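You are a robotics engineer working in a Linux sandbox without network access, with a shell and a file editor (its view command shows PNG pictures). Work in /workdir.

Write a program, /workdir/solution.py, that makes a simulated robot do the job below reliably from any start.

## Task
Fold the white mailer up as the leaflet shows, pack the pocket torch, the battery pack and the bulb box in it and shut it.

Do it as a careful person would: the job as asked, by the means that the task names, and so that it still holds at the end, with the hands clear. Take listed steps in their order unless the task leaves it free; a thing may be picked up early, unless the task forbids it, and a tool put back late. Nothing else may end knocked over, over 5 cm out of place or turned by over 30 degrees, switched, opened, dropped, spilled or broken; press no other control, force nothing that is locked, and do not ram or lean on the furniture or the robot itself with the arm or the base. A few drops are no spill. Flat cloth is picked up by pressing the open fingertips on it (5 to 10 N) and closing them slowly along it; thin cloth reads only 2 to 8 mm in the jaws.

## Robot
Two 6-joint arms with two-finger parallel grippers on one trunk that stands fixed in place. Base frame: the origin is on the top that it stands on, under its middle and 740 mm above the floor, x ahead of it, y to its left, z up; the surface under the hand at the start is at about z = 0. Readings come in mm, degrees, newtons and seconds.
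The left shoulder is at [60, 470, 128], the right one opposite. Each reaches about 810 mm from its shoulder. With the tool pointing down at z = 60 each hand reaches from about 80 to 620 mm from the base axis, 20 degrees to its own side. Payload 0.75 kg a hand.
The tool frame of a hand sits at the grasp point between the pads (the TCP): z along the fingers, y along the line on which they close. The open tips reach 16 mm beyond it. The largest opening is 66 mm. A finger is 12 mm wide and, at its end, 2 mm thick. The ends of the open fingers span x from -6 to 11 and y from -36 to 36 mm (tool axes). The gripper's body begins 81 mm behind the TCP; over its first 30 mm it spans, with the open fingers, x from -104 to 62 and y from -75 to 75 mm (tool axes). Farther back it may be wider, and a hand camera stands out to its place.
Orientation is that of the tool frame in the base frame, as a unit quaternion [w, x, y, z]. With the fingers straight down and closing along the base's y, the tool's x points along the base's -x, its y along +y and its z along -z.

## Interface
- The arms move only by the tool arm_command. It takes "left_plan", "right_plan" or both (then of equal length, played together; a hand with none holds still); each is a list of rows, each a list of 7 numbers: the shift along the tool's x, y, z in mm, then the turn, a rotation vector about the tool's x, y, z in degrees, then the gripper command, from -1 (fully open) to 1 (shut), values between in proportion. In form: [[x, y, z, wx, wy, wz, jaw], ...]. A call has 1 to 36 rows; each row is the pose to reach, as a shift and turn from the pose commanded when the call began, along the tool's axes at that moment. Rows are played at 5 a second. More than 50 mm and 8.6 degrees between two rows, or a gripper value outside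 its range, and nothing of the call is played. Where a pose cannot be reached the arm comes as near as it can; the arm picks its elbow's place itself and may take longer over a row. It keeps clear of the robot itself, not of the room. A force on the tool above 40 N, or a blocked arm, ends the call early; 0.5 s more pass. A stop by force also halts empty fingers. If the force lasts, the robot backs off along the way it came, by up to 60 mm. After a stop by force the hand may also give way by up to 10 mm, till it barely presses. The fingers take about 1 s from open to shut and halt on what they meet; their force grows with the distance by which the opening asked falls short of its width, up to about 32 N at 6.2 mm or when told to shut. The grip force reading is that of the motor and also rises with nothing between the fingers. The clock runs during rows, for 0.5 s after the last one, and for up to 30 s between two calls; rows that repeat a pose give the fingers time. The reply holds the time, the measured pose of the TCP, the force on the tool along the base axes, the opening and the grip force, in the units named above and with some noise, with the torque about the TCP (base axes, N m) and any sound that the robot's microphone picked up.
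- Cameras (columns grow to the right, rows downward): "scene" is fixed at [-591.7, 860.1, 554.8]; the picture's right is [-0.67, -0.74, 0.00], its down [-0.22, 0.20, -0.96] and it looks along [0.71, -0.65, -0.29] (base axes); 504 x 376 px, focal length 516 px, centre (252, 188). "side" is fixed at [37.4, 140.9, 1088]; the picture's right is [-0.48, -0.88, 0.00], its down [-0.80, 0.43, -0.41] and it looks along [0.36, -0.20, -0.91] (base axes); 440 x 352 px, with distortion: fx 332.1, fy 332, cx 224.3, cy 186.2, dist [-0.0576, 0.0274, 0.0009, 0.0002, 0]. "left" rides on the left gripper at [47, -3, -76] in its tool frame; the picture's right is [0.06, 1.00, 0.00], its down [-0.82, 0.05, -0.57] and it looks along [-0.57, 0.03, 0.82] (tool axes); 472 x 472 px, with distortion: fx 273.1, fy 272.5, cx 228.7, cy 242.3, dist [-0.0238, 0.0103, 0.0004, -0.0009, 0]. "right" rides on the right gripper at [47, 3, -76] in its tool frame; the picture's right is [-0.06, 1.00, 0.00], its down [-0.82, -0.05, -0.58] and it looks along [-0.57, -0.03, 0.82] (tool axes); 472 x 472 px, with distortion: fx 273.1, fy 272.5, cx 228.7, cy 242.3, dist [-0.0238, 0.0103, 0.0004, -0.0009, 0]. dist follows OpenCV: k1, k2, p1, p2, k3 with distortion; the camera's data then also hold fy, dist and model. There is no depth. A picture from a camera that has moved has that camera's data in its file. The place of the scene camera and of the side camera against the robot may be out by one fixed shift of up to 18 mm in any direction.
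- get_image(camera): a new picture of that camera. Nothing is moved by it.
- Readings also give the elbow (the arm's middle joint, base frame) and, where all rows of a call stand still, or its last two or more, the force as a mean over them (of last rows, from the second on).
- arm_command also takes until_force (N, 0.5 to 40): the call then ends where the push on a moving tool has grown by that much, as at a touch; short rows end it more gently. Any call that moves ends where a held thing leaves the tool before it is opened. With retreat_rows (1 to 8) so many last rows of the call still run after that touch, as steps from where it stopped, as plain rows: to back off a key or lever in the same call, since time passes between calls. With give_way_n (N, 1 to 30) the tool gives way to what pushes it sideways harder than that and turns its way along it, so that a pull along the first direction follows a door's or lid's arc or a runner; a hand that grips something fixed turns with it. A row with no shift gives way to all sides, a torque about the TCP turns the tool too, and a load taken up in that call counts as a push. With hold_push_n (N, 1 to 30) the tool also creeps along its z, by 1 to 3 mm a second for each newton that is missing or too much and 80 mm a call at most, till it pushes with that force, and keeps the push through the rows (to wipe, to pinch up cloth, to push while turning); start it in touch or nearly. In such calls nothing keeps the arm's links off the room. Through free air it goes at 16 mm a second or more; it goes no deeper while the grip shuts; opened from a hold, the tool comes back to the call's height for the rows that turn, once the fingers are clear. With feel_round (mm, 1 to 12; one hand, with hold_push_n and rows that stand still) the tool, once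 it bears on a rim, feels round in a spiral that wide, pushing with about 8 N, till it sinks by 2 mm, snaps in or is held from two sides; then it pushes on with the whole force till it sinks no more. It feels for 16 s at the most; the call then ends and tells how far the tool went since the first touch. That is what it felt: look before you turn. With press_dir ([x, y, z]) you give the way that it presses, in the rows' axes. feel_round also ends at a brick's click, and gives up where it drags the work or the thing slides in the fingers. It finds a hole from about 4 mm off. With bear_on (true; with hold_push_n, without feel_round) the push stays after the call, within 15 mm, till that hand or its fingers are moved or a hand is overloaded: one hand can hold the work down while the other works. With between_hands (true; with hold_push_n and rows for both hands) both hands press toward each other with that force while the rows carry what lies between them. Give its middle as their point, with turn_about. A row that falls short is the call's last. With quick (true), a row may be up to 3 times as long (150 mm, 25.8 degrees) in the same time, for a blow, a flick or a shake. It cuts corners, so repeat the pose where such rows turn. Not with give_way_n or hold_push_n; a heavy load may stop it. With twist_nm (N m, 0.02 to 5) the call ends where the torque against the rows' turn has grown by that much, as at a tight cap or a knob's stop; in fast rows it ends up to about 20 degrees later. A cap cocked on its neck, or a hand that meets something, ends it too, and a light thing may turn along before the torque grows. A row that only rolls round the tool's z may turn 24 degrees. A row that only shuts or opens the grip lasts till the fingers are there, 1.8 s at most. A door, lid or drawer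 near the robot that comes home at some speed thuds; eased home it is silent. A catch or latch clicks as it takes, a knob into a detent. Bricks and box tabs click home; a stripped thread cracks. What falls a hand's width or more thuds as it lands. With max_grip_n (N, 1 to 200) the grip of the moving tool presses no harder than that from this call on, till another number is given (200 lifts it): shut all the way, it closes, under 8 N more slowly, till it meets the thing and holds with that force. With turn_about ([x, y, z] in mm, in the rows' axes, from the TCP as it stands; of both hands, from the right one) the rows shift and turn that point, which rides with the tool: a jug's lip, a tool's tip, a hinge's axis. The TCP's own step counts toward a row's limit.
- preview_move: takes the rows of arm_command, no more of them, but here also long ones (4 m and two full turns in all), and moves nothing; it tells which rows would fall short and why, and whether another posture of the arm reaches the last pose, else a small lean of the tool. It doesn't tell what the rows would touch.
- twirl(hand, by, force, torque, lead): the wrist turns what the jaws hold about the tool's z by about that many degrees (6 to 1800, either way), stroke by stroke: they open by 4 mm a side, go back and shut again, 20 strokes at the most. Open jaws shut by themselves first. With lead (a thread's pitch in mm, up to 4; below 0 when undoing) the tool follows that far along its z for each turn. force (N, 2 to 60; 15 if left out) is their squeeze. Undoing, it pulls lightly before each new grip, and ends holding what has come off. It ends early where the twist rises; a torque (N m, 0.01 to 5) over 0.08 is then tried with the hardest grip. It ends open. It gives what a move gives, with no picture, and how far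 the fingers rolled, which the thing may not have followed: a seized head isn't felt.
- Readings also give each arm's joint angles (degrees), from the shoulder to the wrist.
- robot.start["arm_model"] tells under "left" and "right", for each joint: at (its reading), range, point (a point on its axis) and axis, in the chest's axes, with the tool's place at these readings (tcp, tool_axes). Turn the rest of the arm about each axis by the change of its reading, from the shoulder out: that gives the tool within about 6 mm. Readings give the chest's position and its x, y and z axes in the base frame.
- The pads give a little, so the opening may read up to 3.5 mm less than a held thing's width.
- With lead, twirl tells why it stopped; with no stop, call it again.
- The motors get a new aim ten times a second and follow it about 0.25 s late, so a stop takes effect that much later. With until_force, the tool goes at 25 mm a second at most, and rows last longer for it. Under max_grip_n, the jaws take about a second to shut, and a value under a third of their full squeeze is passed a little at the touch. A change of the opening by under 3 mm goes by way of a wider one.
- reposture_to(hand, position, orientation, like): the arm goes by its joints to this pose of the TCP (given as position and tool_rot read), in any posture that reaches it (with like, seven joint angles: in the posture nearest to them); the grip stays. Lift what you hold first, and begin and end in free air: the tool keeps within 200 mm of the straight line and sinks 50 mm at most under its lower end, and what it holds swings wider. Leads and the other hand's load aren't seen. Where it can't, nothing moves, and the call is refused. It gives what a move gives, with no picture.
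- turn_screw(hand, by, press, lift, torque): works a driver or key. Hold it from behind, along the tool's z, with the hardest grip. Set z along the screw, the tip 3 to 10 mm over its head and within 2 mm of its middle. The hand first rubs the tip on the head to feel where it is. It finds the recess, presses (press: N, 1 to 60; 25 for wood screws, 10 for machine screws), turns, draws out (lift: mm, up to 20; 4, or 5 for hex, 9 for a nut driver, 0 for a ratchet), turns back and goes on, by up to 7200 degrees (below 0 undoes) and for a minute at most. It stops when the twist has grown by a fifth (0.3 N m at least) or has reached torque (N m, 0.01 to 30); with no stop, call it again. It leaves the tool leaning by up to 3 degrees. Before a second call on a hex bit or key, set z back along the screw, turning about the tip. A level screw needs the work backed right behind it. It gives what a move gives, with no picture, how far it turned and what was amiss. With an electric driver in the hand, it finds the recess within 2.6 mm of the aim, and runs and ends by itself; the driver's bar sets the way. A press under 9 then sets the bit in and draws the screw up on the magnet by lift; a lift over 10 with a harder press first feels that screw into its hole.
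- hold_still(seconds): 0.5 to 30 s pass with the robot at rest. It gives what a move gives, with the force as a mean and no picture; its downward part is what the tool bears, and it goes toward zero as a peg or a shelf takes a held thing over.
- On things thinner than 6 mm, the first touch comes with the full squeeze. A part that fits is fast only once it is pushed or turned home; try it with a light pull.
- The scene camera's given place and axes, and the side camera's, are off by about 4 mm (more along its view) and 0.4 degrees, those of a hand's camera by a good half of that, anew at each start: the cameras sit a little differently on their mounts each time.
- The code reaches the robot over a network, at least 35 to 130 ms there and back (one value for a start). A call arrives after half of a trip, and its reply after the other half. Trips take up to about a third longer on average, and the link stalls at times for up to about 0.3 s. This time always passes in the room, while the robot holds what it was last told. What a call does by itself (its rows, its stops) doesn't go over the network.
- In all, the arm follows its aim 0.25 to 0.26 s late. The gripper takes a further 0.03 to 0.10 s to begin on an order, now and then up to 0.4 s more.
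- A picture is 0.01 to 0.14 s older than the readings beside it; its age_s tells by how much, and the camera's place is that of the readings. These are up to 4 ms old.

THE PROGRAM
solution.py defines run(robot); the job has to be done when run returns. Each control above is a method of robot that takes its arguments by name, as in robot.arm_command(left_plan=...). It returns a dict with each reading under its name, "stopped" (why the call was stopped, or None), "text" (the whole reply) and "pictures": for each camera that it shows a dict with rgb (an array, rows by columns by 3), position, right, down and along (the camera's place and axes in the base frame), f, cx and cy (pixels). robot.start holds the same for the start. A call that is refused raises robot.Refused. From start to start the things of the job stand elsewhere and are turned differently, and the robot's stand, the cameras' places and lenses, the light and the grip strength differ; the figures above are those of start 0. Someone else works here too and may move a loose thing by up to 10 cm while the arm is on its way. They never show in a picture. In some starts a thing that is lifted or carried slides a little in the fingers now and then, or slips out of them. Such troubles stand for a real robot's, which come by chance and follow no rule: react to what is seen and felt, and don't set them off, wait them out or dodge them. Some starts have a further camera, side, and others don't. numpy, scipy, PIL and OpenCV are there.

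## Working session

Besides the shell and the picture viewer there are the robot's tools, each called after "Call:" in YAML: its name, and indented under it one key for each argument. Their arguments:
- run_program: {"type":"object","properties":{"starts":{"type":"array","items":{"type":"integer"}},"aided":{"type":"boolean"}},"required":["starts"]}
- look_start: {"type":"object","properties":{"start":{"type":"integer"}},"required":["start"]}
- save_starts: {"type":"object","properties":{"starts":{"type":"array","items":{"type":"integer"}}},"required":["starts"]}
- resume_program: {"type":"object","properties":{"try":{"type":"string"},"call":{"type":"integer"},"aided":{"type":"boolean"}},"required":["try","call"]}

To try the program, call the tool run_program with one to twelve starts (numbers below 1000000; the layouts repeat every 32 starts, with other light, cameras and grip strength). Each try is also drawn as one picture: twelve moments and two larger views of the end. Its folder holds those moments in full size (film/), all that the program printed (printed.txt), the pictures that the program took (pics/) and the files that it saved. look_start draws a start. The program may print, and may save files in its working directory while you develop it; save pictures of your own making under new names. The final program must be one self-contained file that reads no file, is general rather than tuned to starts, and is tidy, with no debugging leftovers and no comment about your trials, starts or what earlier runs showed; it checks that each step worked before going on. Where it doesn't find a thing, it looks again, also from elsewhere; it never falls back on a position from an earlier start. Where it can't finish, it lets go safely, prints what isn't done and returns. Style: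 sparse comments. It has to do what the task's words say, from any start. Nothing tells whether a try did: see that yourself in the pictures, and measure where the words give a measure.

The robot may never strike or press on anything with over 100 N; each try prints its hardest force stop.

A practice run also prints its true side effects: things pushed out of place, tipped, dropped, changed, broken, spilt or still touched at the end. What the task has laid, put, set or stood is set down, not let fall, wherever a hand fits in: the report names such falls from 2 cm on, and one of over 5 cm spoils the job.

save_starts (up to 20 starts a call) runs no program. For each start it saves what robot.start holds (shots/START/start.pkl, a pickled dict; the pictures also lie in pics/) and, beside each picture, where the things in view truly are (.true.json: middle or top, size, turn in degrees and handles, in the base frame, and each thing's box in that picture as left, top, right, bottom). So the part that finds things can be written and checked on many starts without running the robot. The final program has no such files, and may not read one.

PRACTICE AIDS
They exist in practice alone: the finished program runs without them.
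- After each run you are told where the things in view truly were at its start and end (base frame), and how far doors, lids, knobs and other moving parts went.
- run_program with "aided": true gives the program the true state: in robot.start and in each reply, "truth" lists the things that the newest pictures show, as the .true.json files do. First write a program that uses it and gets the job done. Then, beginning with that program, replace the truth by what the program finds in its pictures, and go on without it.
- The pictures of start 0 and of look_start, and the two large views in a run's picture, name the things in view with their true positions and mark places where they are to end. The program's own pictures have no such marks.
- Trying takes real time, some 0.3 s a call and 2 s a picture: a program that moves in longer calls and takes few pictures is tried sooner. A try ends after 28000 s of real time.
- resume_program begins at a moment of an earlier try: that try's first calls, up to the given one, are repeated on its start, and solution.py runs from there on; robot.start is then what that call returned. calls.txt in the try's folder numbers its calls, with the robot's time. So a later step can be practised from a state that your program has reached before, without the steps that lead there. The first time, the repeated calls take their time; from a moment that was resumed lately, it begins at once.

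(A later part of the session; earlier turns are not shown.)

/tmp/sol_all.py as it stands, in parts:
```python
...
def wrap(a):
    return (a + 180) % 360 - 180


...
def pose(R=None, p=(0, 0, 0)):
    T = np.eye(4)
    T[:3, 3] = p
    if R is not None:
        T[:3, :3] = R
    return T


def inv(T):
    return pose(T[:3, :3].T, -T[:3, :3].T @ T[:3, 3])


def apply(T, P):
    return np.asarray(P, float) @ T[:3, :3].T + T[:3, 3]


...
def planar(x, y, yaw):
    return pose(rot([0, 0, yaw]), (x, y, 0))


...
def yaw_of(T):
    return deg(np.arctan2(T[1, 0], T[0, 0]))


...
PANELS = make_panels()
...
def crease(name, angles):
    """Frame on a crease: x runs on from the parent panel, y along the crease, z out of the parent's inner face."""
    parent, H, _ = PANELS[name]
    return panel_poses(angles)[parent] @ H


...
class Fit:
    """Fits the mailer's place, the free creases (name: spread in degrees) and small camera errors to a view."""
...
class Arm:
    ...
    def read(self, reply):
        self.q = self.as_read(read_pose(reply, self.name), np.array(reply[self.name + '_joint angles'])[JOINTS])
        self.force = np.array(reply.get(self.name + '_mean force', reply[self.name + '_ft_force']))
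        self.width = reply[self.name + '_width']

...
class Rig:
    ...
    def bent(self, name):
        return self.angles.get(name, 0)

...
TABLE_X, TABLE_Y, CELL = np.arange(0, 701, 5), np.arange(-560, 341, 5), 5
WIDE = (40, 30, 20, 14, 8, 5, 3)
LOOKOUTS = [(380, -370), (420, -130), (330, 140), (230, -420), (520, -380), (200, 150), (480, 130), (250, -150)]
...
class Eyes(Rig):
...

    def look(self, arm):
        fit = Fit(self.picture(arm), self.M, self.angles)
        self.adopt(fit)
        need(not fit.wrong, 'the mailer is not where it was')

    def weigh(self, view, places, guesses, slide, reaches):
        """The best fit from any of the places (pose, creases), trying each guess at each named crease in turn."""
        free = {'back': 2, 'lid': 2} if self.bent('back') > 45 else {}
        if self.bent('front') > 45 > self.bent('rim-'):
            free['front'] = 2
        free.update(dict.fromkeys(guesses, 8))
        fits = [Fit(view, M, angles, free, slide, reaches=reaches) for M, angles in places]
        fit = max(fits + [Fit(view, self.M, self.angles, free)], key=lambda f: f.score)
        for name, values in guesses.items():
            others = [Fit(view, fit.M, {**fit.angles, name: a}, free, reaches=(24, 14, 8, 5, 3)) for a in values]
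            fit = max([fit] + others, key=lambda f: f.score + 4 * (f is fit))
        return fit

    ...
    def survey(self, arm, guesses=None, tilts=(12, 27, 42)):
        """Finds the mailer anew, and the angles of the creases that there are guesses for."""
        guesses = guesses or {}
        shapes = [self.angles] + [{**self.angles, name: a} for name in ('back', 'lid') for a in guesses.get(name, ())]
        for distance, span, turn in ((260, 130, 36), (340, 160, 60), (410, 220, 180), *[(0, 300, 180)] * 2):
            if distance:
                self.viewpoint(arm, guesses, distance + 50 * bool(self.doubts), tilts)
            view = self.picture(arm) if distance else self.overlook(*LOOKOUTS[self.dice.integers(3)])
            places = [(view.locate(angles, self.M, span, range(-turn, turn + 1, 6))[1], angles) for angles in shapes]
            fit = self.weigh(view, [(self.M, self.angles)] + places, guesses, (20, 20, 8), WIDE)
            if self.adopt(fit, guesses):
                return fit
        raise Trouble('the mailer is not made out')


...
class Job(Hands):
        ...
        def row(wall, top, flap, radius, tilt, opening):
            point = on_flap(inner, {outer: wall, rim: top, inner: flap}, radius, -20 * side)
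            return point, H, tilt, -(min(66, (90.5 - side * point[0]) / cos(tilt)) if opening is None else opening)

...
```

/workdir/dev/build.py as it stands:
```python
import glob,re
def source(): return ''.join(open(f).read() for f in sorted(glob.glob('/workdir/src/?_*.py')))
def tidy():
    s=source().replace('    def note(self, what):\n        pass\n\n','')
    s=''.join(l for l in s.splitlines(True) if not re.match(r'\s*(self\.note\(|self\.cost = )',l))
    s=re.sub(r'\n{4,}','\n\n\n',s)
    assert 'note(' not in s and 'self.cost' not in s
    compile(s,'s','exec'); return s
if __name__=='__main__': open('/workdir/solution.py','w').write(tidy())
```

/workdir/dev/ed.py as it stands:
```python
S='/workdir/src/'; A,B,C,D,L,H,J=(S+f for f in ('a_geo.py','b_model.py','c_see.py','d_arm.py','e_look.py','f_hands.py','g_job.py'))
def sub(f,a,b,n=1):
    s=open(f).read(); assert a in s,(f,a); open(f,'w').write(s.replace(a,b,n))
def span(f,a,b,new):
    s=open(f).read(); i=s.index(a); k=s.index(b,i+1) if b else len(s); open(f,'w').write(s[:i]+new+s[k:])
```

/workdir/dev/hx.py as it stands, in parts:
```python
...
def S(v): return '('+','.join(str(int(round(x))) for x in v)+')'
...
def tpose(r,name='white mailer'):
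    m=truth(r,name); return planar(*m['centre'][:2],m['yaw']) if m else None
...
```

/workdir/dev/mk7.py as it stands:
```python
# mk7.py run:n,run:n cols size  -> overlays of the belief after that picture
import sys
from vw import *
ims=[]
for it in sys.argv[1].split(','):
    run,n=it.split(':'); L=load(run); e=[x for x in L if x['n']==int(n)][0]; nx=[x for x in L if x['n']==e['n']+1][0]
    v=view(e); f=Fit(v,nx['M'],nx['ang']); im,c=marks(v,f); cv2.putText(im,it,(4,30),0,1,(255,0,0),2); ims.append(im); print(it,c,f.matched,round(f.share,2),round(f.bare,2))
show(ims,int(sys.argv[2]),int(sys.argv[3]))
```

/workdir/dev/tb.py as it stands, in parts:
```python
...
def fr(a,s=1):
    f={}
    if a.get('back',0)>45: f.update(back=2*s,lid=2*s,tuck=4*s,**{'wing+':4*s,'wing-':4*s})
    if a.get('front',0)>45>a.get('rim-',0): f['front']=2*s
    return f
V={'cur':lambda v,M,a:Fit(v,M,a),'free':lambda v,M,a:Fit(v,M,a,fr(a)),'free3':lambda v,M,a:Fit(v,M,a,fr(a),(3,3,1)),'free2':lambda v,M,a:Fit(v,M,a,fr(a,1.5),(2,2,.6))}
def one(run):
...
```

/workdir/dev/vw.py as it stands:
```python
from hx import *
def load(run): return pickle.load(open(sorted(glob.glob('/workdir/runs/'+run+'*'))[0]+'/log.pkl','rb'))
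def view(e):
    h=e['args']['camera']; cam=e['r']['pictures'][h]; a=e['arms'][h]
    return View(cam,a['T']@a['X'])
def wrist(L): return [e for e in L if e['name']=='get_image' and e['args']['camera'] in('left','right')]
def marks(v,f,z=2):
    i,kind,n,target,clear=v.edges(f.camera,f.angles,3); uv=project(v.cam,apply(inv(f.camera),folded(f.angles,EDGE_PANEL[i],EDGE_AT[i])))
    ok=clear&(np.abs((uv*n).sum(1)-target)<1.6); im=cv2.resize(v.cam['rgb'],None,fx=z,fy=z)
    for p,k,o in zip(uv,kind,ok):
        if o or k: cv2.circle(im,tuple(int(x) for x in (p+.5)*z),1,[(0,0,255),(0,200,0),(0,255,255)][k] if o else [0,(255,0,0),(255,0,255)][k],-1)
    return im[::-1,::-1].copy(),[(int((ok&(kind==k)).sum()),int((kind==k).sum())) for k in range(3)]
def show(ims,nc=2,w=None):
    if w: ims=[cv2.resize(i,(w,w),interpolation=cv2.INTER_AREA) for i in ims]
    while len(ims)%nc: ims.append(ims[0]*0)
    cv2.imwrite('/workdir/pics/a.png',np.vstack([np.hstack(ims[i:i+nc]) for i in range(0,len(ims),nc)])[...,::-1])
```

```bash
cd /workdir/dev; cat > ts2.py <<'E'
# replays surveys after the side walls, chaining the belief
from vw import *
import re,sys,sol
from multiprocessing import Pool
G={'lid':(14,),'tuck':(20,56),'wing+':(0,45,65,95),'wing-':(0,45,65,95)}
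def one(run):
    L=load(run); j=pickle.load(open(sorted(glob.glob(f'/workdir/runs/{run}/mark_*.pkl'))[0],'rb')); j.log=[]; j.viewpoint=lambda *a:None; j.note=lambda w:None; j.doubts=[]
    lines=open(f'/workdir/runs/{run}/dbg.txt').read().split('\n'); o=[]; step=''; on=False; off={'left':[],'right':[]}
    for p,l in zip(lines,lines[1:]):
        if 'STEP' in l: step=l.split('STEP')[1].split(':')[0]; on|='packing' in step
        if 'shut 1 ' in l: break
        if ' look ' not in l or ' work ' in p or 'prised' in p or 'laying' in step: continue
        n=int(l.split()[0]); names=re.findall(r'((?:back ear|front ear|[a-z]+)[+-]?)~',l); e=[x for x in L if x['n']==n][0]; nx=[x for x in L if x['n']==n+1]
        if not nx or e['name']!='get_image': continue
        P=tpose(e['r']); h=e['args']['camera']; TA={k:e['ta'].get(k,0) for k in PANELS}
        f=Fit(view(e),P,TA,{},(8,8,3),(2,.4),WIDE[2:])
        if f.share>.6: off[h].append(np.r_[(f.M-P)[:2,3],wrap(yaw_of(f.M)-yaw_of(P))])
        if not on: continue
        g={k:G.get(k,()) for k in names}
        j.M,j.angles=e['M'],dict(e['ang'],front=90); j.picture=lambda a:view(e); j.overlook=lambda *a:view(e)
        try: f=Job.survey(j,j.right,g)
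        except Trouble as t: print(run,n,t); continue
        o.append((run[-3:],n,h,P,TA,[(nx[0]['M'],nx[0]['ang']),(j.M,j.angles)],names))
    R=[]
    for run,n,h,P,TA,ests,names in o:
        d=np.mean(off[h],0); P=pose(None,[*d[:2],0])@P@planar(0,0,d[2]); row=[]
        top=lambda M,a:apply(inv(P)@M@crease('tuck',a),[-30,0,0])
        for M,a in ests: row.append(np.r_[(inv(P)@M)[:2,3],yaw_of(inv(P)@M),a['back']-TA['back'],a.get('lid',0)-TA['lid'],(top(M,a)-top(P,TA))[1],max([0]+[abs(a[k]-TA[k]) for k in names if k!='lid'])])
        R.append((run,n,*row))
    return R
if __name__=='__main__':
    runs=[r.split('/')[-1] for r in sorted(glob.glob('/workdir/runs/'+sys.argv[1]+'*'))]
    T=sum(Pool(2).map(one,runs),[])
    for k in (2,3): A=np.array([r[k] for r in T]); print(len(T),'rms',np.sqrt((A**2).mean(0)),'max',np.abs(A).max(0))
    for r in T:
        if np.abs(r[3]).max()>7: print(r)
E
export OMP_NUM_THREADS=1 OPENBLAS_NUM_THREADS=1; time python3 ts2.py '058'
python3 - <<'E'
from ed import *
sub(L,'''        free = {'back': 2, 'lid': 2} if self.bent('back') > 45 else {}
        if self.bent('front') > 45 > self.bent('rim-'):
            free['front'] = 2
        free.update(dict.fromkeys(guesses, 8))
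        fits = [Fit(view, M, angles, free, slide, reaches=reaches) for M, angles in places]
        fit = max(fits + [Fit(view, self.M, self.angles, free)], key=lambda f: f.score)
        for name, values in guesses.items():
            others = [Fit(view, fit.M, {**fit.angles, name: a}, free, reaches=(24, 14, 8, 5, 3)) for a in values]
''','''        free = {**self.slack(), **{name: 3 if name == 'lid' else 8 for name in guesses}}
        fits = [Fit(view, M, angles, free, slide, SHAKE, reaches) for M, angles in places]
        fit = max(fits + [Fit(view, self.M, self.angles, free, camera=SHAKE)], key=lambda f: f.score)
        for name, values in guesses.items():
            others = [Fit(view, fit.M, {**fit.angles, name: a}, free, camera=SHAKE, reaches=(24, 14, 8, 5, 3)) for a in values]
''')
sub(L,'''    def look(self, arm):
''','''    def slack(self):
        """The creases that give a little, with their spread in degrees."""
        free = {'back': 1 if self.bent('rim+') > 45 else 2, 'lid': 2} if self.bent('back') > 45 else {}
        return {**free, 'front': 2} if self.bent('front') > 45 > self.bent('rim-') else free

    def look(self, arm):
''')
sub(L,'''        guesses = guesses or {}
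''','''        guesses = guesses or {}
        if self.bent('rim+') > 45:
            lid = self.bent('lid') * (self.bent('lid') > 8)
            self.angles.update(lid=lid, back=84.5 + lid / 16)
''')
sub(L,'WIDE = (40','SHAKE = (2, .4)\nWIDE = (40')
E
cat sol.py;  python3 ts2.py '058'
```

```text
103 rms [1.3 2.4 0.3 2.9 4.5 1.4 3.2] max [ 4.2  7.7  0.9  9.8 15.3  3.5 30.8]
103 rms [1.2 2.5 0.3 2.9 4.5 1.5 5.6] max [ 4.1  7.8  1.  10.2 15.7  5.3 30.3]
('131', 599, array([ 3.3, -1.9,  0.3, -4. ,  5.5,  0.6,  0.6]), array([ 2.2, -2.9,  0.3, -4.3,  5.7,  0. , 30.3]))
('131', 612, array([ 0.1, -3.5,  0.3, -7.2,  9.9,  1. ,  0.7]), array([-0.2, -5.2,  0.5, -6.7,  8.9, -0.7,  0.4]))
('131', 619, array([ 1.4,  0.8,  0.9, -4.6,  9.8, -0.8,  0. ]), array([ 0.7, -0.8,  1. , -4.9,  9.5, -1.3,  0. ]))
('132', 506, array([-1.2,  1.6, -0. , -5.3,  8.6,  3.3,  0. ]), array([-0.2,  3.9,  0.1, -5.1,  8.4,  5.3,  0. ]))
('132', 656, array([-1.6, -0.9, -0.5, -1.4,  2.1, -0.1,  1.1]), array([-1. , -0. , -0.4, -1. ,  1.6,  0.4, 26.7]))
('133', 538, array([-0.2,  7.7,  0. ,  3.2, -0.7,  1. ,  0.8]), array([ 0. ,  7.8, -0.1,  3.1, -0.7,  1.5,  0.7]))
('133', 591, array([-1.3,  0.5, -0.1, -0.9,  1.4,  0.8,  0.4]), array([-1.2,  0.4, -0.2, -0.4,  0.5,  0.5, 26.7]))
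('134', 655, array([-1.5,  0.4,  0.3, -5.4,  7.8,  3.2,  0. ]), array([-1.9, -0.7,  0.2, -7.2, 10.2,  3.3,  0. ]))
('134', 710, array([-0.6, -0.1,  0. , -4.8,  7.8,  1.4,  0.3]), array([-0.4, -0.4, -0. , -6.3,  9.6,  2.2,  0.5]))
('134', 726, array([-0.4, -2.4,  0.5, -6.9,  9.9,  1.3,  0.6]), array([ 0.1, -2.4,  0.3, -6.9, 10.1,  1.3,  0.7]))
('134', 733, array([-1.6, -1.6,  0.4, -4.6, 10. , -3.3,  0. ]), array([-1.2, -2.3,  0.2, -4.6,  9.9, -3.8,  0. ]))
('134', 743, array([-0.4, -1.2, -0.1, -9.8, 15.3,  2.5,  5.5]), array([ -0.2,  -2. ,  -0.1, -10.2,  15.7,   2.1,   5.4]))
('135', 535, array([ 1.7,  5.3, -0. ,  6.2, -8. ,  0.7,  1.9]), array([ 1.8,  5.1, -0.1,  5.8, -7.6,  1. ,  1.9]))
('135', 550, array([ 4.2,  6.3, -0.6,  6.8, -8.8,  1.4, 30.8]), array([ 2.9,  7. , -0.5,  7.3, -9.7,  1.8,  1. ]))
('135', 557, array([ 4. , -4.2,  0.7,  3.3, -9.8,  0.2,  0. ]), array([  3.6,  -2.8,   0.7,   3.5, -10. ,   1.3,   0. ]))
('135', 606, array([-1.9, -4.5, -0.4,  1.3, -4.7, -1.7,  1.1]), array([-1.5, -5. , -0.5,  0.9, -4.2, -1.8, 28.3]))
('138', 544, array([-0.5, -1.2, -0.2, -3.9,  7. , -0.9,  0. ]), array([-0.3, -1.4, -0.2, -4.2,  7.3, -0.8,  0. ]))
('138', 615, array([-0.2, -3.9, -0.2, -6.2,  8.9, -0.5,  0.6]), array([ 0.8, -3. , -0.2, -6.1,  8.9,  0.1,  0.6]))
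('138', 623, array([-0.6, -2.3,  0.2, -4.4,  7.8, -1.6,  0. ]), array([-0.9, -1.9,  0.3, -4.3,  7.8, -1.4,  0. ]))
from build import source
open('/tmp/sol_all.py','w').write(source()); exec(compile(source(),'/tmp/sol_all.py','exec'))
058_start134 761 the mailer is not made out
102 rms [1.3 2.4 0.3 2.8 4.4 1.4 3.2] max [ 4.2  7.7  0.9  9.8 15.3  3.5 30.8]
102 rms [1.6 2.6 0.3 1.3 2.9 2.5 7.3] max [ 4.4 10.4  1.1  4.6  8.6 13.6 32. ]
('131', 599, array([ 3.3, -1.9,  0.3, -4. ,  5.5,  0.6,  0.6]), array([ 4.1,  0.3,  0.2, -1.7,  3. ,  0.6, 32. ]))
('131', 619, array([ 1.4,  0.8,  0.9, -4.6,  9.8, -0.8,  0. ]), array([  2.2,  -1.3,   0.7,  -0.6,   8.6, -10.6,   0. ]))
('131', 630, array([ 0.8, -3.4, -0.3, -4.1,  4.8,  0.1,  0.6]), array([ 0.7,  8.5, -0.4, -0.1,  5.5,  1.9,  5.5]))
('132', 494, array([-0.6,  1.3,  0.2, -3.6,  6.3,  1.8,  0. ]), array([-0.2,  2.8,  0.2, -3.7,  8. ,  1.5,  0. ]))
('132', 506, array([-1.2,  1.6, -0. , -5.3,  8.6,  3.3,  0. ]), array([-0.5,  6. ,  0.1, -4.6,  8.1,  6.6,  0. ]))
('132', 585, array([ 0.2,  0.5, -0.4, -3.4,  5. ,  2.1,  1.7]), array([-0. ,  2.7, -0.4, -1.3,  2.7,  2.3, 31.3]))
('132', 656, array([-1.6, -0.9, -0.5, -1.4,  2.1, -0.1,  1.1]), array([-1.3,  0.7, -0.4,  1. , -1.2, -0. , 26.7]))
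('133', 591, array([-1.3,  0.5, -0.1, -0.9,  1.4,  0.8,  0.4]), array([-1.3,  0.9, -0.2,  1. , -1.3,  0.3, 26.5]))
('134', 655, array([-1.5,  0.4,  0.3, -5.4,  7.8,  3.2,  0. ]), array([-4.4,  7.5,  0.4, -1.2,  4.6,  4.6,  0. ]))
('134', 726, array([-0.4, -2.4,  0.5, -6.9,  9.9,  1.3,  0.6]), array([-0.5,  8.4,  0.2,  3.6, -0.6,  0.7,  0.5]))
('134', 733, array([-1.6, -1.6,  0.4, -4.6, 10. , -3.3,  0. ]), array([  1.1,  -2.5,   0.1,   0.2,   8.6, -13.6,   0. ]))
('134', 743, array([-0.4, -1.2, -0.1, -9.8, 15.3,  2.5,  5.5]), array([-0. , 10.4, -0. ,  0.9,  4.9,  2.4,  5.8]))
('135', 550, array([ 4.2,  6.3, -0.6,  6.8, -8.8,  1.4, 30.8]), array([ 4.4,  0.3,  0.6, -1.1, -0.5,  3.4, 31.3]))
('135', 606, array([-1.9, -4.5, -0.4,  1.3, -4.7, -1.7,  1.1]), array([-1.5, -4.9, -0.5,  1. , -4.3, -1.8, 28.4]))
real	0m59.452s
user	1m56.079s
sys	0m0.518s
```

```bash
cd /workdir/dev; cp ../bak/src_058/e_look.py ../src/e_look.py; cat > tw.py <<'E'
from vw import *
import re,sys
from multiprocessing import Pool
def one(run):
    L=load(run); lines=open(f'/workdir/runs/{run}/dbg.txt').read().split('\n'); o=[]; done=[]
    for p,l in zip(lines,lines[1:]):
        if 'shut 1 ' in l: break
        if 'wing done' in l: done.append('wing+' if not done else 'wing-')
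        if ' look ' not in l or ' work ' in p or not done: continue
        n=int(l.split()[0]); e=[x for x in L if x['n']==n][0]; nx=[x for x in L if x['n']==n+1]
        if not nx or e['name']!='get_image': continue
        v=view(e); M,A=nx[0]['M'],nx[0]['ang']; s=f"{run[-3:]} {n} {e['args']['camera'][0]} eye{S(apply(inv(M),v.C[:3,3]))}"
        for w in done[:2]:
            s+=f" | {w} true {e['ta'].get(w,0):.0f}:"
            for a in (95,80,65,45):
                f=Fit(v,M,{**A,w:a},{'back':2,'lid':2,w:4},reaches=(10,6,4,3)); s+=f' {f.angles[w]:.0f}/{f.score:.0f}'
        o.append(s)
    return o
for r in sum(Pool(2).map(one,[r.split('/')[-1] for r in sorted(glob.glob('/workdir/runs/'+sys.argv[1]+'*'))]),[]): print(r)
E
export OMP_NUM_THREADS=1 OPENBLAS_NUM_THREADS=1; python3 tw.py 058; python3 mk7.py 058_start135:550,058_start135:623,058_start133:538 3 500
```

```text
131 612 l eye(9,86,380) | wing+ true 96: 95/184 80/155 64/150 46/156
131 619 l eye(96,-70,258) | wing+ true 95: 97/128 82/125 65/124 45/118
131 630 r eye(-28,75,379) | wing+ true 95: 95/178 81/142 65/134 44/132
131 648 r eye(-73,-134,317) | wing+ true 95: 95/152 80/128 65/127 45/125
131 651 r eye(-72,-134,314) | wing+ true 95: 95/156 80/132 65/133 45/130
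131 667 r eye(-144,-76,317) | wing+ true 95: 95/151 83/134 66/122 44/124
131 685 r eye(-141,-77,318) | wing+ true 95: 96/148 80/131 66/119 45/122 | wing- true 95: 95/148 80/129 65/103 45/75
131 691 r eye(-95,-42,357) | wing+ true 95: 96/264 81/240 65/231 46/228 | wing- true 95: 96/267 84/255 65/203 45/208
132 601 l eye(105,73,357) | wing+ true 96: 97/155 80/141 70/144 45/129
132 608 l eye(102,-65,258) | wing+ true 96: 97/196 80/186 65/151 45/154
132 620 r eye(-109,70,357) | wing+ true 96: 94/202 87/193 65/167 45/163
132 638 r eye(-97,-40,357) | wing+ true 96: 96/237 81/212 65/209 45/207
132 641 r eye(-96,-42,356) | wing+ true 96: 96/230 81/203 65/203 45/198
132 656 r eye(-108,73,354) | wing+ true 96: 95/133 80/133 65/133 44/132
132 674 r eye(-72,-136,320) | wing+ true 96: 96/128 80/100 65/101 45/95 | wing- true 96: 96/125 79/78 65/65 45/66
132 680 r eye(-41,-78,356) | wing+ true 96: 96/214 80/189 65/183 45/180 | wing- true 96: 96/217 80/180 65/174 45/172
133 538 l eye(34,67,382) | wing+ true 96: 96/215 79/197 66/187 45/182
133 546 l eye(99,-59,258) | wing+ true 96: 96/211 80/188 65/150 45/143
133 558 r eye(-105,73,355) | wing+ true 96: 95/255 87/235 65/221 45/220
133 574 r eye(-98,-41,355) | wing+ true 96: 95/265 81/233 65/229 46/224
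133 577 r eye(-96,-43,356) | wing+ true 96: 96/256 81/227 65/224 45/220
133 591 r eye(-109,73,356) | wing+ true 96: 95/150 80/150 65/150 44/148
133 610 r eye(-144,-83,315) | wing+ true 96: 95/157 81/142 66/130 45/133 | wing- true 94: 94/158 80/131 68/135 45/83
133 616 r eye(-94,-46,355) | wing+ true 96: 96/306 82/274 65/271 46/269 | wing- true 94: 95/311 76/276 65/235 45/238
134 726 l eye(6,82,377) | wing+ true 96: 95/224 80/194 65/184 45/190
134 733 l eye(100,-69,257) | wing+ true 96: 96/135 80/128 65/123 45/118
134 743 r eye(-32,72,379) | wing+ true 96: 93/231 84/203 65/202 45/197
134 761 r eye(-96,-42,358) | wing+ true 96: 94/239 81/216 65/208 45/206
134 764 r eye(-96,-43,358) | wing+ true 96: 95/266 81/241 66/231 45/232
134 780 r eye(-98,-42,359) | wing+ true 96: 94/206 81/185 65/178 45/175
134 798 r eye(-99,-46,358) | wing+ true 96: 95/247 81/224 65/216 45/215 | wing- true 95: 97/248 79/215 65/177 45/179
134 804 r eye(-94,-43,359) | wing+ true 96: 95/261 81/235 65/226 45/225 | wing- true 95: 97/263 81/215 65/183 45/184
135 550 l eye(113,74,357) | wing+ true 64: 95/134 80/132 65/148 45/122
135 557 l eye(98,-59,258) | wing+ true 64: 95/119 80/116 68/139 45/115
135 569 r eye(-94,-43,357) | wing+ true 64: 94/126 80/133 64/167 50/142
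135 587 r eye(-72,-132,320) | wing+ true 64: 95/107 76/116 64/141 48/113
135 590 r eye(-71,-134,321) | wing+ true 64: 95/109 75/120 65/143 48/104
135 606 r eye(-107,81,358) | wing+ true 64: 95/128 81/128 65/129 44/127
135 623 r eye(-141,-82,319) | wing+ true 64: 94/115 79/129 64/159 47/138 | wing- true 96: 98/115 80/91 65/70 45/47
135 629 r eye(-97,-41,358) | wing+ true 64: 94/259 81/262 65/260 46/274 | wing- true 96: 98/257 80/248 65/205 45/206
138 615 l eye(32,68,379) | wing+ true 95: 95/186 79/163 66/152 45/152
138 623 l eye(100,-71,253) | wing+ true 95: 95/149 80/127 66/93 45/88
138 635 r eye(-115,21,356) | wing+ true 95: 93/229 86/214 65/192 44/190
138 651 r eye(-97,-40,354) | wing+ true 95: 94/268 82/240 65/238 45/234
138 654 r eye(-98,-40,357) | wing+ true 95: 95/269 82/240 65/236 46/233
138 670 r eye(-106,79,356) | wing+ true 95: 95/195 80/195 65/195 44/190
138 688 r eye(-148,-77,320) | wing+ true 94: 95/153 84/144 66/125 45/126 | wing- true 96: 96/152 80/127 66/128 45/76
138 694 r eye(-98,-42,360) | wing+ true 94: 94/284 82/256 65/248 46/247 | wing- true 96: 97/288 83/276 65/221 45/222
058_start135:550 [(2, 9), (154, 235), (23, 54)] 177 0.65 0.01
058_start135:623 [(1, 1), (101, 145), (43, 63)] 145 0.7 0.01
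058_start133:538 [(2, 8), (232, 293), (30, 73)] 264 0.79 0.02
```

View /workdir/pics/a.png

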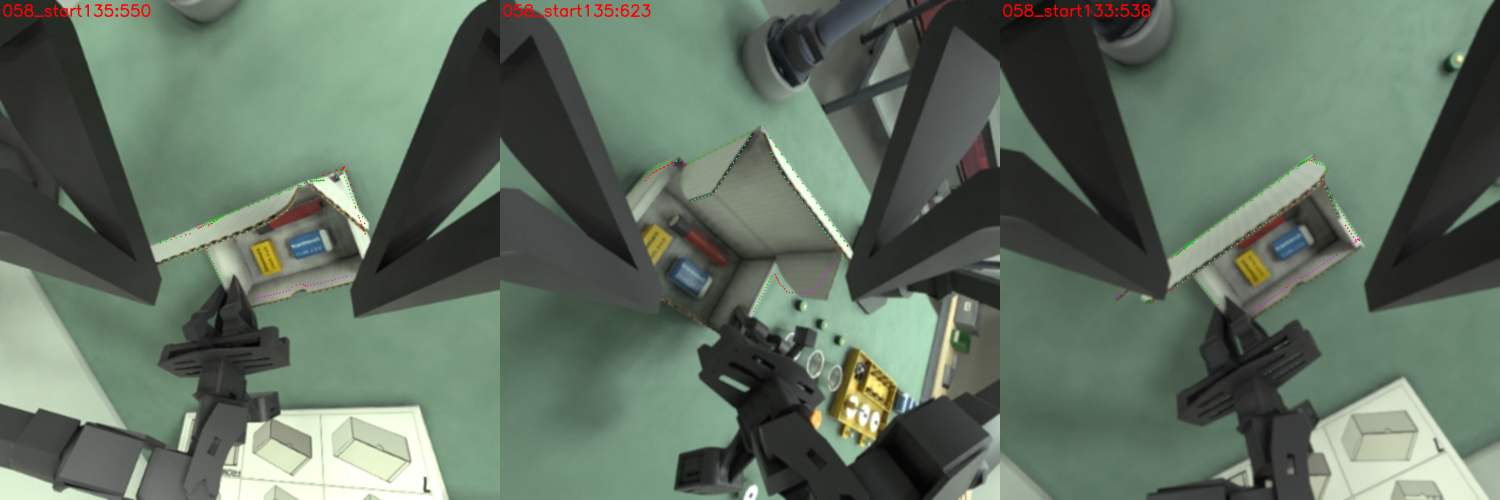

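```bash
cd /workdir/dev; sed -i "s/'wing+':(0,45,65,95),'wing-':(0,45,65,95)/'wing+':(0,45,95),'wing-':(0,45,95)/" ts2.py; python3 - <<'E'
from ed import *
sub(L,'''        free = {'back': 2, 'lid': 2} if self.bent('back') > 45 else {}
        if self.bent('front') > 45 > self.bent('rim-'):
            free['front'] = 2
        free.update(dict.fromkeys(guesses, 8))
''','''        free = {**self.slack(), **dict.fromkeys(guesses, 8)}
''')
sub(L,'''    def look(self, arm):
''','''    def slack(self):
        """The creases that give a little, with their spread in degrees."""
        free = {'back': .5 if self.bent('rim+') > 45 else 2, 'lid': 2} if self.bent('back') > 45 else {}
        return {**free, 'front': 2} if self.bent('front') > 45 > self.bent('rim-') else free

    def look(self, arm):
''')
sub(L,'''        guesses = guesses or {}
''','''        guesses = guesses or {}
        if self.bent('rim+') > 45:
            more = 84.5 + self.bent('lid') / 16 - self.bent('back')
            self.angles.update(back=self.bent('back') + more, lid=self.bent('lid') - 1.6 * more)
''')
E
export OMP_NUM_THREADS=1 OPENBLAS_NUM_THREADS=1; python3 ts2.py '058'; sed -i "s/'back': .5 if/'back': .2 if/" ../src/e_look.py;  python3 ts2.py '058'
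```

```text
103 rms [1.3 2.4 0.3 2.9 4.5 1.4 3.2] max [ 4.2  7.7  0.9  9.8 15.3  3.5 30.8]
103 rms [1.4 2.4 0.3 1.2 2.3 1.6 5.1] max [ 4.   9.2  1.   2.4  5.6  4.6 39.8]
('134', 655, array([-1.5,  0.4,  0.3, -5.4,  7.8,  3.2,  0. ]), array([-3.6,  9.2,  0.3,  0.9,  2.6,  3.7,  0. ]))
('134', 710, array([-0.6, -0.1,  0. , -4.8,  7.8,  1.4,  0.3]), array([ 1.2,  7.2, -0.4,  0.5,  2.8,  2.5,  0.1]))
('134', 726, array([-0.4, -2.4,  0.5, -6.9,  9.9,  1.3,  0.6]), array([-0.3,  7.1,  0.3,  2.4,  0.6,  0.7,  0.6]))
('134', 780, array([-0.5, -3.4,  0. , -3.1,  4.7, -1.9,  0.9]), array([-0.4, -2.3,  0.8,  1.2, -1. , -3.9, 39.8]))
('135', 550, array([ 4.2,  6.3, -0.6,  6.8, -8.8,  1.4, 30.8]), array([ 3.7, -1.1,  0.7, -1.7,  0.2,  2.6, 30.7]))
103 rms [1.3 2.4 0.3 2.9 4.5 1.4 3.2] max [ 4.2  7.7  0.9  9.8 15.3  3.5 30.8]
103 rms [1.4 2.4 0.4 1.2 2.5 1.6 5.2] max [ 4.   8.9  1.   3.1  7.3  5.  40.1]
('134', 655, array([-1.5,  0.4,  0.3, -5.4,  7.8,  3.2,  0. ]), array([-3.5,  8.9,  0.3,  0.7,  2.8,  3.7,  0. ]))
('134', 710, array([-0.6, -0.1,  0. , -4.8,  7.8,  1.4,  0.3]), array([ 1.5,  7. , -0.7,  0.8,  2.4,  2.2,  0.1]))
('134', 761, array([-0.7, -3.6, -0.3, -5.1,  6.7, -0. ,  1.8]), array([-1.1, -4.2, -0.9,  3.1, -7.3, -2.7,  4.5]))
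('134', 780, array([-0.5, -3.4,  0. , -3.1,  4.7, -1.9,  0.9]), array([-0.5, -2.1,  1. ,  1.8, -1.8, -4.1, 40.1]))
('135', 550, array([ 4.2,  6.3, -0.6,  6.8, -8.8,  1.4, 30.8]), array([ 3.7, -1.1,  0.7, -1.7,  0.2,  2.6, 30.7]))
```

```bash
cd /workdir/dev; cp ../bak/src_058/e_look.py ../src/e_look.py; python3 - <<'E'
from ed import *
sub('tb.py',"V={'cur'","""def both(v,M,a,k=1.15,s=1):
    t,l=Fit(v,M,a,fr(a,s),(3,3,1)),Fit(v,M,a,fr(a,s),(8,8,3),reaches=(24,16,10,6,4,3))
    return l if l.score>t.score*k+3 else t
V={'cur'""")
sub('tb.py',"'free2':lambda v,M,a:Fit(v,M,a,fr(a,1.5),(2,2,.6))","'both':both,'both3':lambda v,M,a:both(v,M,a,1.3)")
E
export OMP_NUM_THREADS=1 OPENBLAS_NUM_THREADS=1; time python3 tb.py '05[78]'
```

```text
['none', 'cur', 'free', 'free3', 'both', 'both3']
 the front wall r1     12 rms [2.3 1.2 1.2 1.1 1.1 1.1] max [4.1 1.9 1.9 1.8 1.8 1.8] yaw [0.2 0.3 0.3 0.2 0.2 0.2]
 the front wall l2      9 rms [2.3 2.  2.  2.1 2.1 2.1] max [3.8 3.2 3.2 3.3 3.3 3.3] yaw [0.3 0.4 0.4 0.3 0.3 0.3]
 the back wall l1      12 rms [1.6 2.  2.  1.6 1.6 1.6] max [2.8 3.7 3.7 3.2 3.2 3.2] yaw [0.3 0.5 0.5 0.4 0.4 0.4]
 the back wall l2       7 rms [1.6 1.8 1.8 1.7 1.7 1.7] max [2.6 3.  3.  2.9 2.9 2.9] yaw [0.3 0.3 0.3 0.3 0.3 0.3]
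 the back wall r3       7 rms [2.3 1.5 1.5 1.3 1.3 1.3] max [3.5 2.6 2.6 2.5 2.5 2.5] yaw [0.3 0.3 0.3 0.3 0.3 0.3]
 the back wall l3      18 rms [1.9 3.3 3.3 2.3 2.3 2.3] max [3.7 9.9 9.9 6.5 6.5 6.5] yaw [0.3 0.4 0.4 0.4 0.4 0.4]
 the left ears r1      12 rms [1.9 1.8 2.1 1.8 1.8 1.8] max [3.  3.2 3.2 3.  3.  3. ] yaw [0.3 0.3 0.3 0.3 0.3 0.3]
 the left ears l2      12 rms [2.7 3.5 3.1 2.8 3.  2.8] max [4.3 5.6 5.1 4.6 4.6 4.6] yaw [0.5 1.5 1.5 1.2 1.5 1.2]
 the left ears l3      12 rms [6.9 4.9 1.9 4.8 2.4 2.4] max [14.7 14.7  3.5 14.7  4.2  4.2] yaw [2.1 1.3 1.1 1.2 0.5 0.5]
 the right ears l1     11 rms [1.7 1.4 1.8 1.7 1.7 1.7] max [3.1 2.2 2.8 2.7 2.7 2.7] yaw [0.2 0.2 0.2 0.2 0.2 0.2]
 the right ears r2     11 rms [2.1 2.6 2.6 2.1 2.1 2.1] max [3.3 4.2 4.1 3.2 3.2 3.2] yaw [0.3 0.3 0.3 0.3 0.3 0.3]
 the right ears r3     11 rms [3.6 2.7 2.8 2.8 2.8 2.8] max [5. 4. 4. 4. 4. 4.] yaw [0.3 0.3 0.3 0.3 0.3 0.3]
 the right wall r1     10 rms [1.6 2.7 2.3 2.1 2.1 2.1] max [3.2 5.  3.8 3.7 3.7 3.7] yaw [0.3 0.3 0.3 0.2 0.2 0.2]
 the right wall r2     10 rms [1.7 2.4 2.4 2.1 2.1 2.1] max [2.9 5.8 5.8 4.7 4.7 4.7] yaw [0.3 0.3 0.3 0.2 0.2 0.2]
 the right wall r3     10 rms [1.6 3.1 3.1 2.6 2.6 2.6] max [2.4 7.3 7.3 6.1 6.1 6.1] yaw [0.3 0.4 0.4 0.4 0.4 0.4]
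 the left wall r1       9 rms [1.4 2.8 2.8 2.3 2.3 2.3] max [2.5 3.9 3.9 3.6 3.6 3.6] yaw [0.4 0.4 0.4 0.4 0.4 0.4]
 the left wall l2       9 rms [1.4 1.7 1.7 1.4 1.4 1.4] max [2.  2.8 2.8 2.1 2.1 2.1] yaw [0.4 0.4 0.4 0.3 0.3 0.3]
 the left wall l3       9 rms [1.5 2.2 2.2 2.  2.  2. ] max [3.2 4.3 4.3 3.7 3.7 3.7] yaw [0.4 0.4 0.4 0.4 0.4 0.4]
 packing r1             9 rms [1.7 2.9 2.9 2.2 2.2 2.2] max [3.9 4.  4.  3.9 3.9 3.9] yaw [0.3 0.3 0.3 0.3 0.3 0.3]
 packing l2             9 rms [2.8 2.5 2.5 2.5 2.5 2.5] max [5.3 4.5 4.5 4.6 4.6 4.6] yaw [0.4 0.4 0.4 0.4 0.4 0.4]
 packing r3            27 rms [2.2 2.6 2.6 2.5 2.5 2.5] max [4.9 4.9 4.9 4.9 4.9 4.9] yaw [0.4 0.3 0.3 0.3 0.3 0.3]
 the left wing r1       9 rms [1.4 1.6 1.6 1.5 1.5 1.5] max [2.1 3.2 3.2 3.1 3.1 3.1] yaw [0.3 0.4 0.4 0.4 0.4 0.4]
 the left wing l2       9 rms [3.2 3.8 3.6 3.1 3.1 3.1] max [5.3 7.2 5.8 4.8 4.8 4.8] yaw [0.4 1.  1.2 1.  1.  1. ]
 the left wing l3       9 rms [4.1 4.2 2.4 2.9 2.7 2.7] max [6.3 6.3 4.1 4.7 4.7 4.7] yaw [0.5 0.5 0.9 0.5 0.8 0.8]
 the tuck flap l1       8 rms [2.5 2.6 2.6 2.5 2.5 2.5] max [5.4 5.4 5.4 5.4 5.4 5.4] yaw [0.4 0.6 0.6 0.5 0.5 0.5]
 the tuck flap r2       8 rms [3.8 2.8 3.2 3.3 3.3 3.3] max [5.3 3.8 4.  4.3 4.3 4.3] yaw [0.4 0.3 0.4 0.3 0.3 0.3]
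 the right wing r1      8 rms [2.6 2.6 2.9 2.3 2.3 2.3] max [3.5 5.1 5.2 4.7 4.7 4.7] yaw [0.2 0.6 0.5 0.2 0.2 0.2]
 the right wing r2      8 rms [2.9 3.9 3.3 3.  3.  3. ] max [4.6 9.1 6.9 6.2 6.2 6.2] yaw [0.4 1.  1.  0.5 0.5 0.5]
 shutting l1            8 rms [2.9 2.6 2.5 2.3 2.3 2.3] max [4.4 4.6 4.2 3.8 3.8 3.8] yaw [0.5 0.3 0.3 0.3 0.3 0.3]
 shutting r2            8 rms [4.8 5.9 4.  4.4 4.4 4.4] max [ 7.9 10.9  6.4  7.2  7.2  7.2] yaw [1.8 1.2 0.8 1.3 1.3 1.3]
 the front wall r2      3 rms [1.4 1.4 1.4 1.4 1.4 1.4] max [2.  1.8 1.8 1.8 1.8 1.8] yaw [0.4 0.4 0.4 0.4 0.4 0.4]
 the front wall l3      3 rms [2.1 1.8 1.8 1.6 1.6 1.6] max [2.9 2.7 2.7 2.4 2.4 2.4] yaw [0.4 0.4 0.4 0.4 0.4 0.4]
 the front wall r3      4 rms [1.3 1.1 1.1 1.1 1.1 1.1] max [1.6 1.3 1.3 1.2 1.2 1.2] yaw [0.4 0.4 0.4 0.4 0.4 0.4]
 the back wall r2       5 rms [3.7 1.8 1.8 1.6 1.6 1.6] max [5.1 2.9 2.8 2.2 2.2 2.2] yaw [0.5 0.4 0.4 0.4 0.4 0.4]
real	2m42.626s
user	5m19.561s
sys	0m1.031s
```

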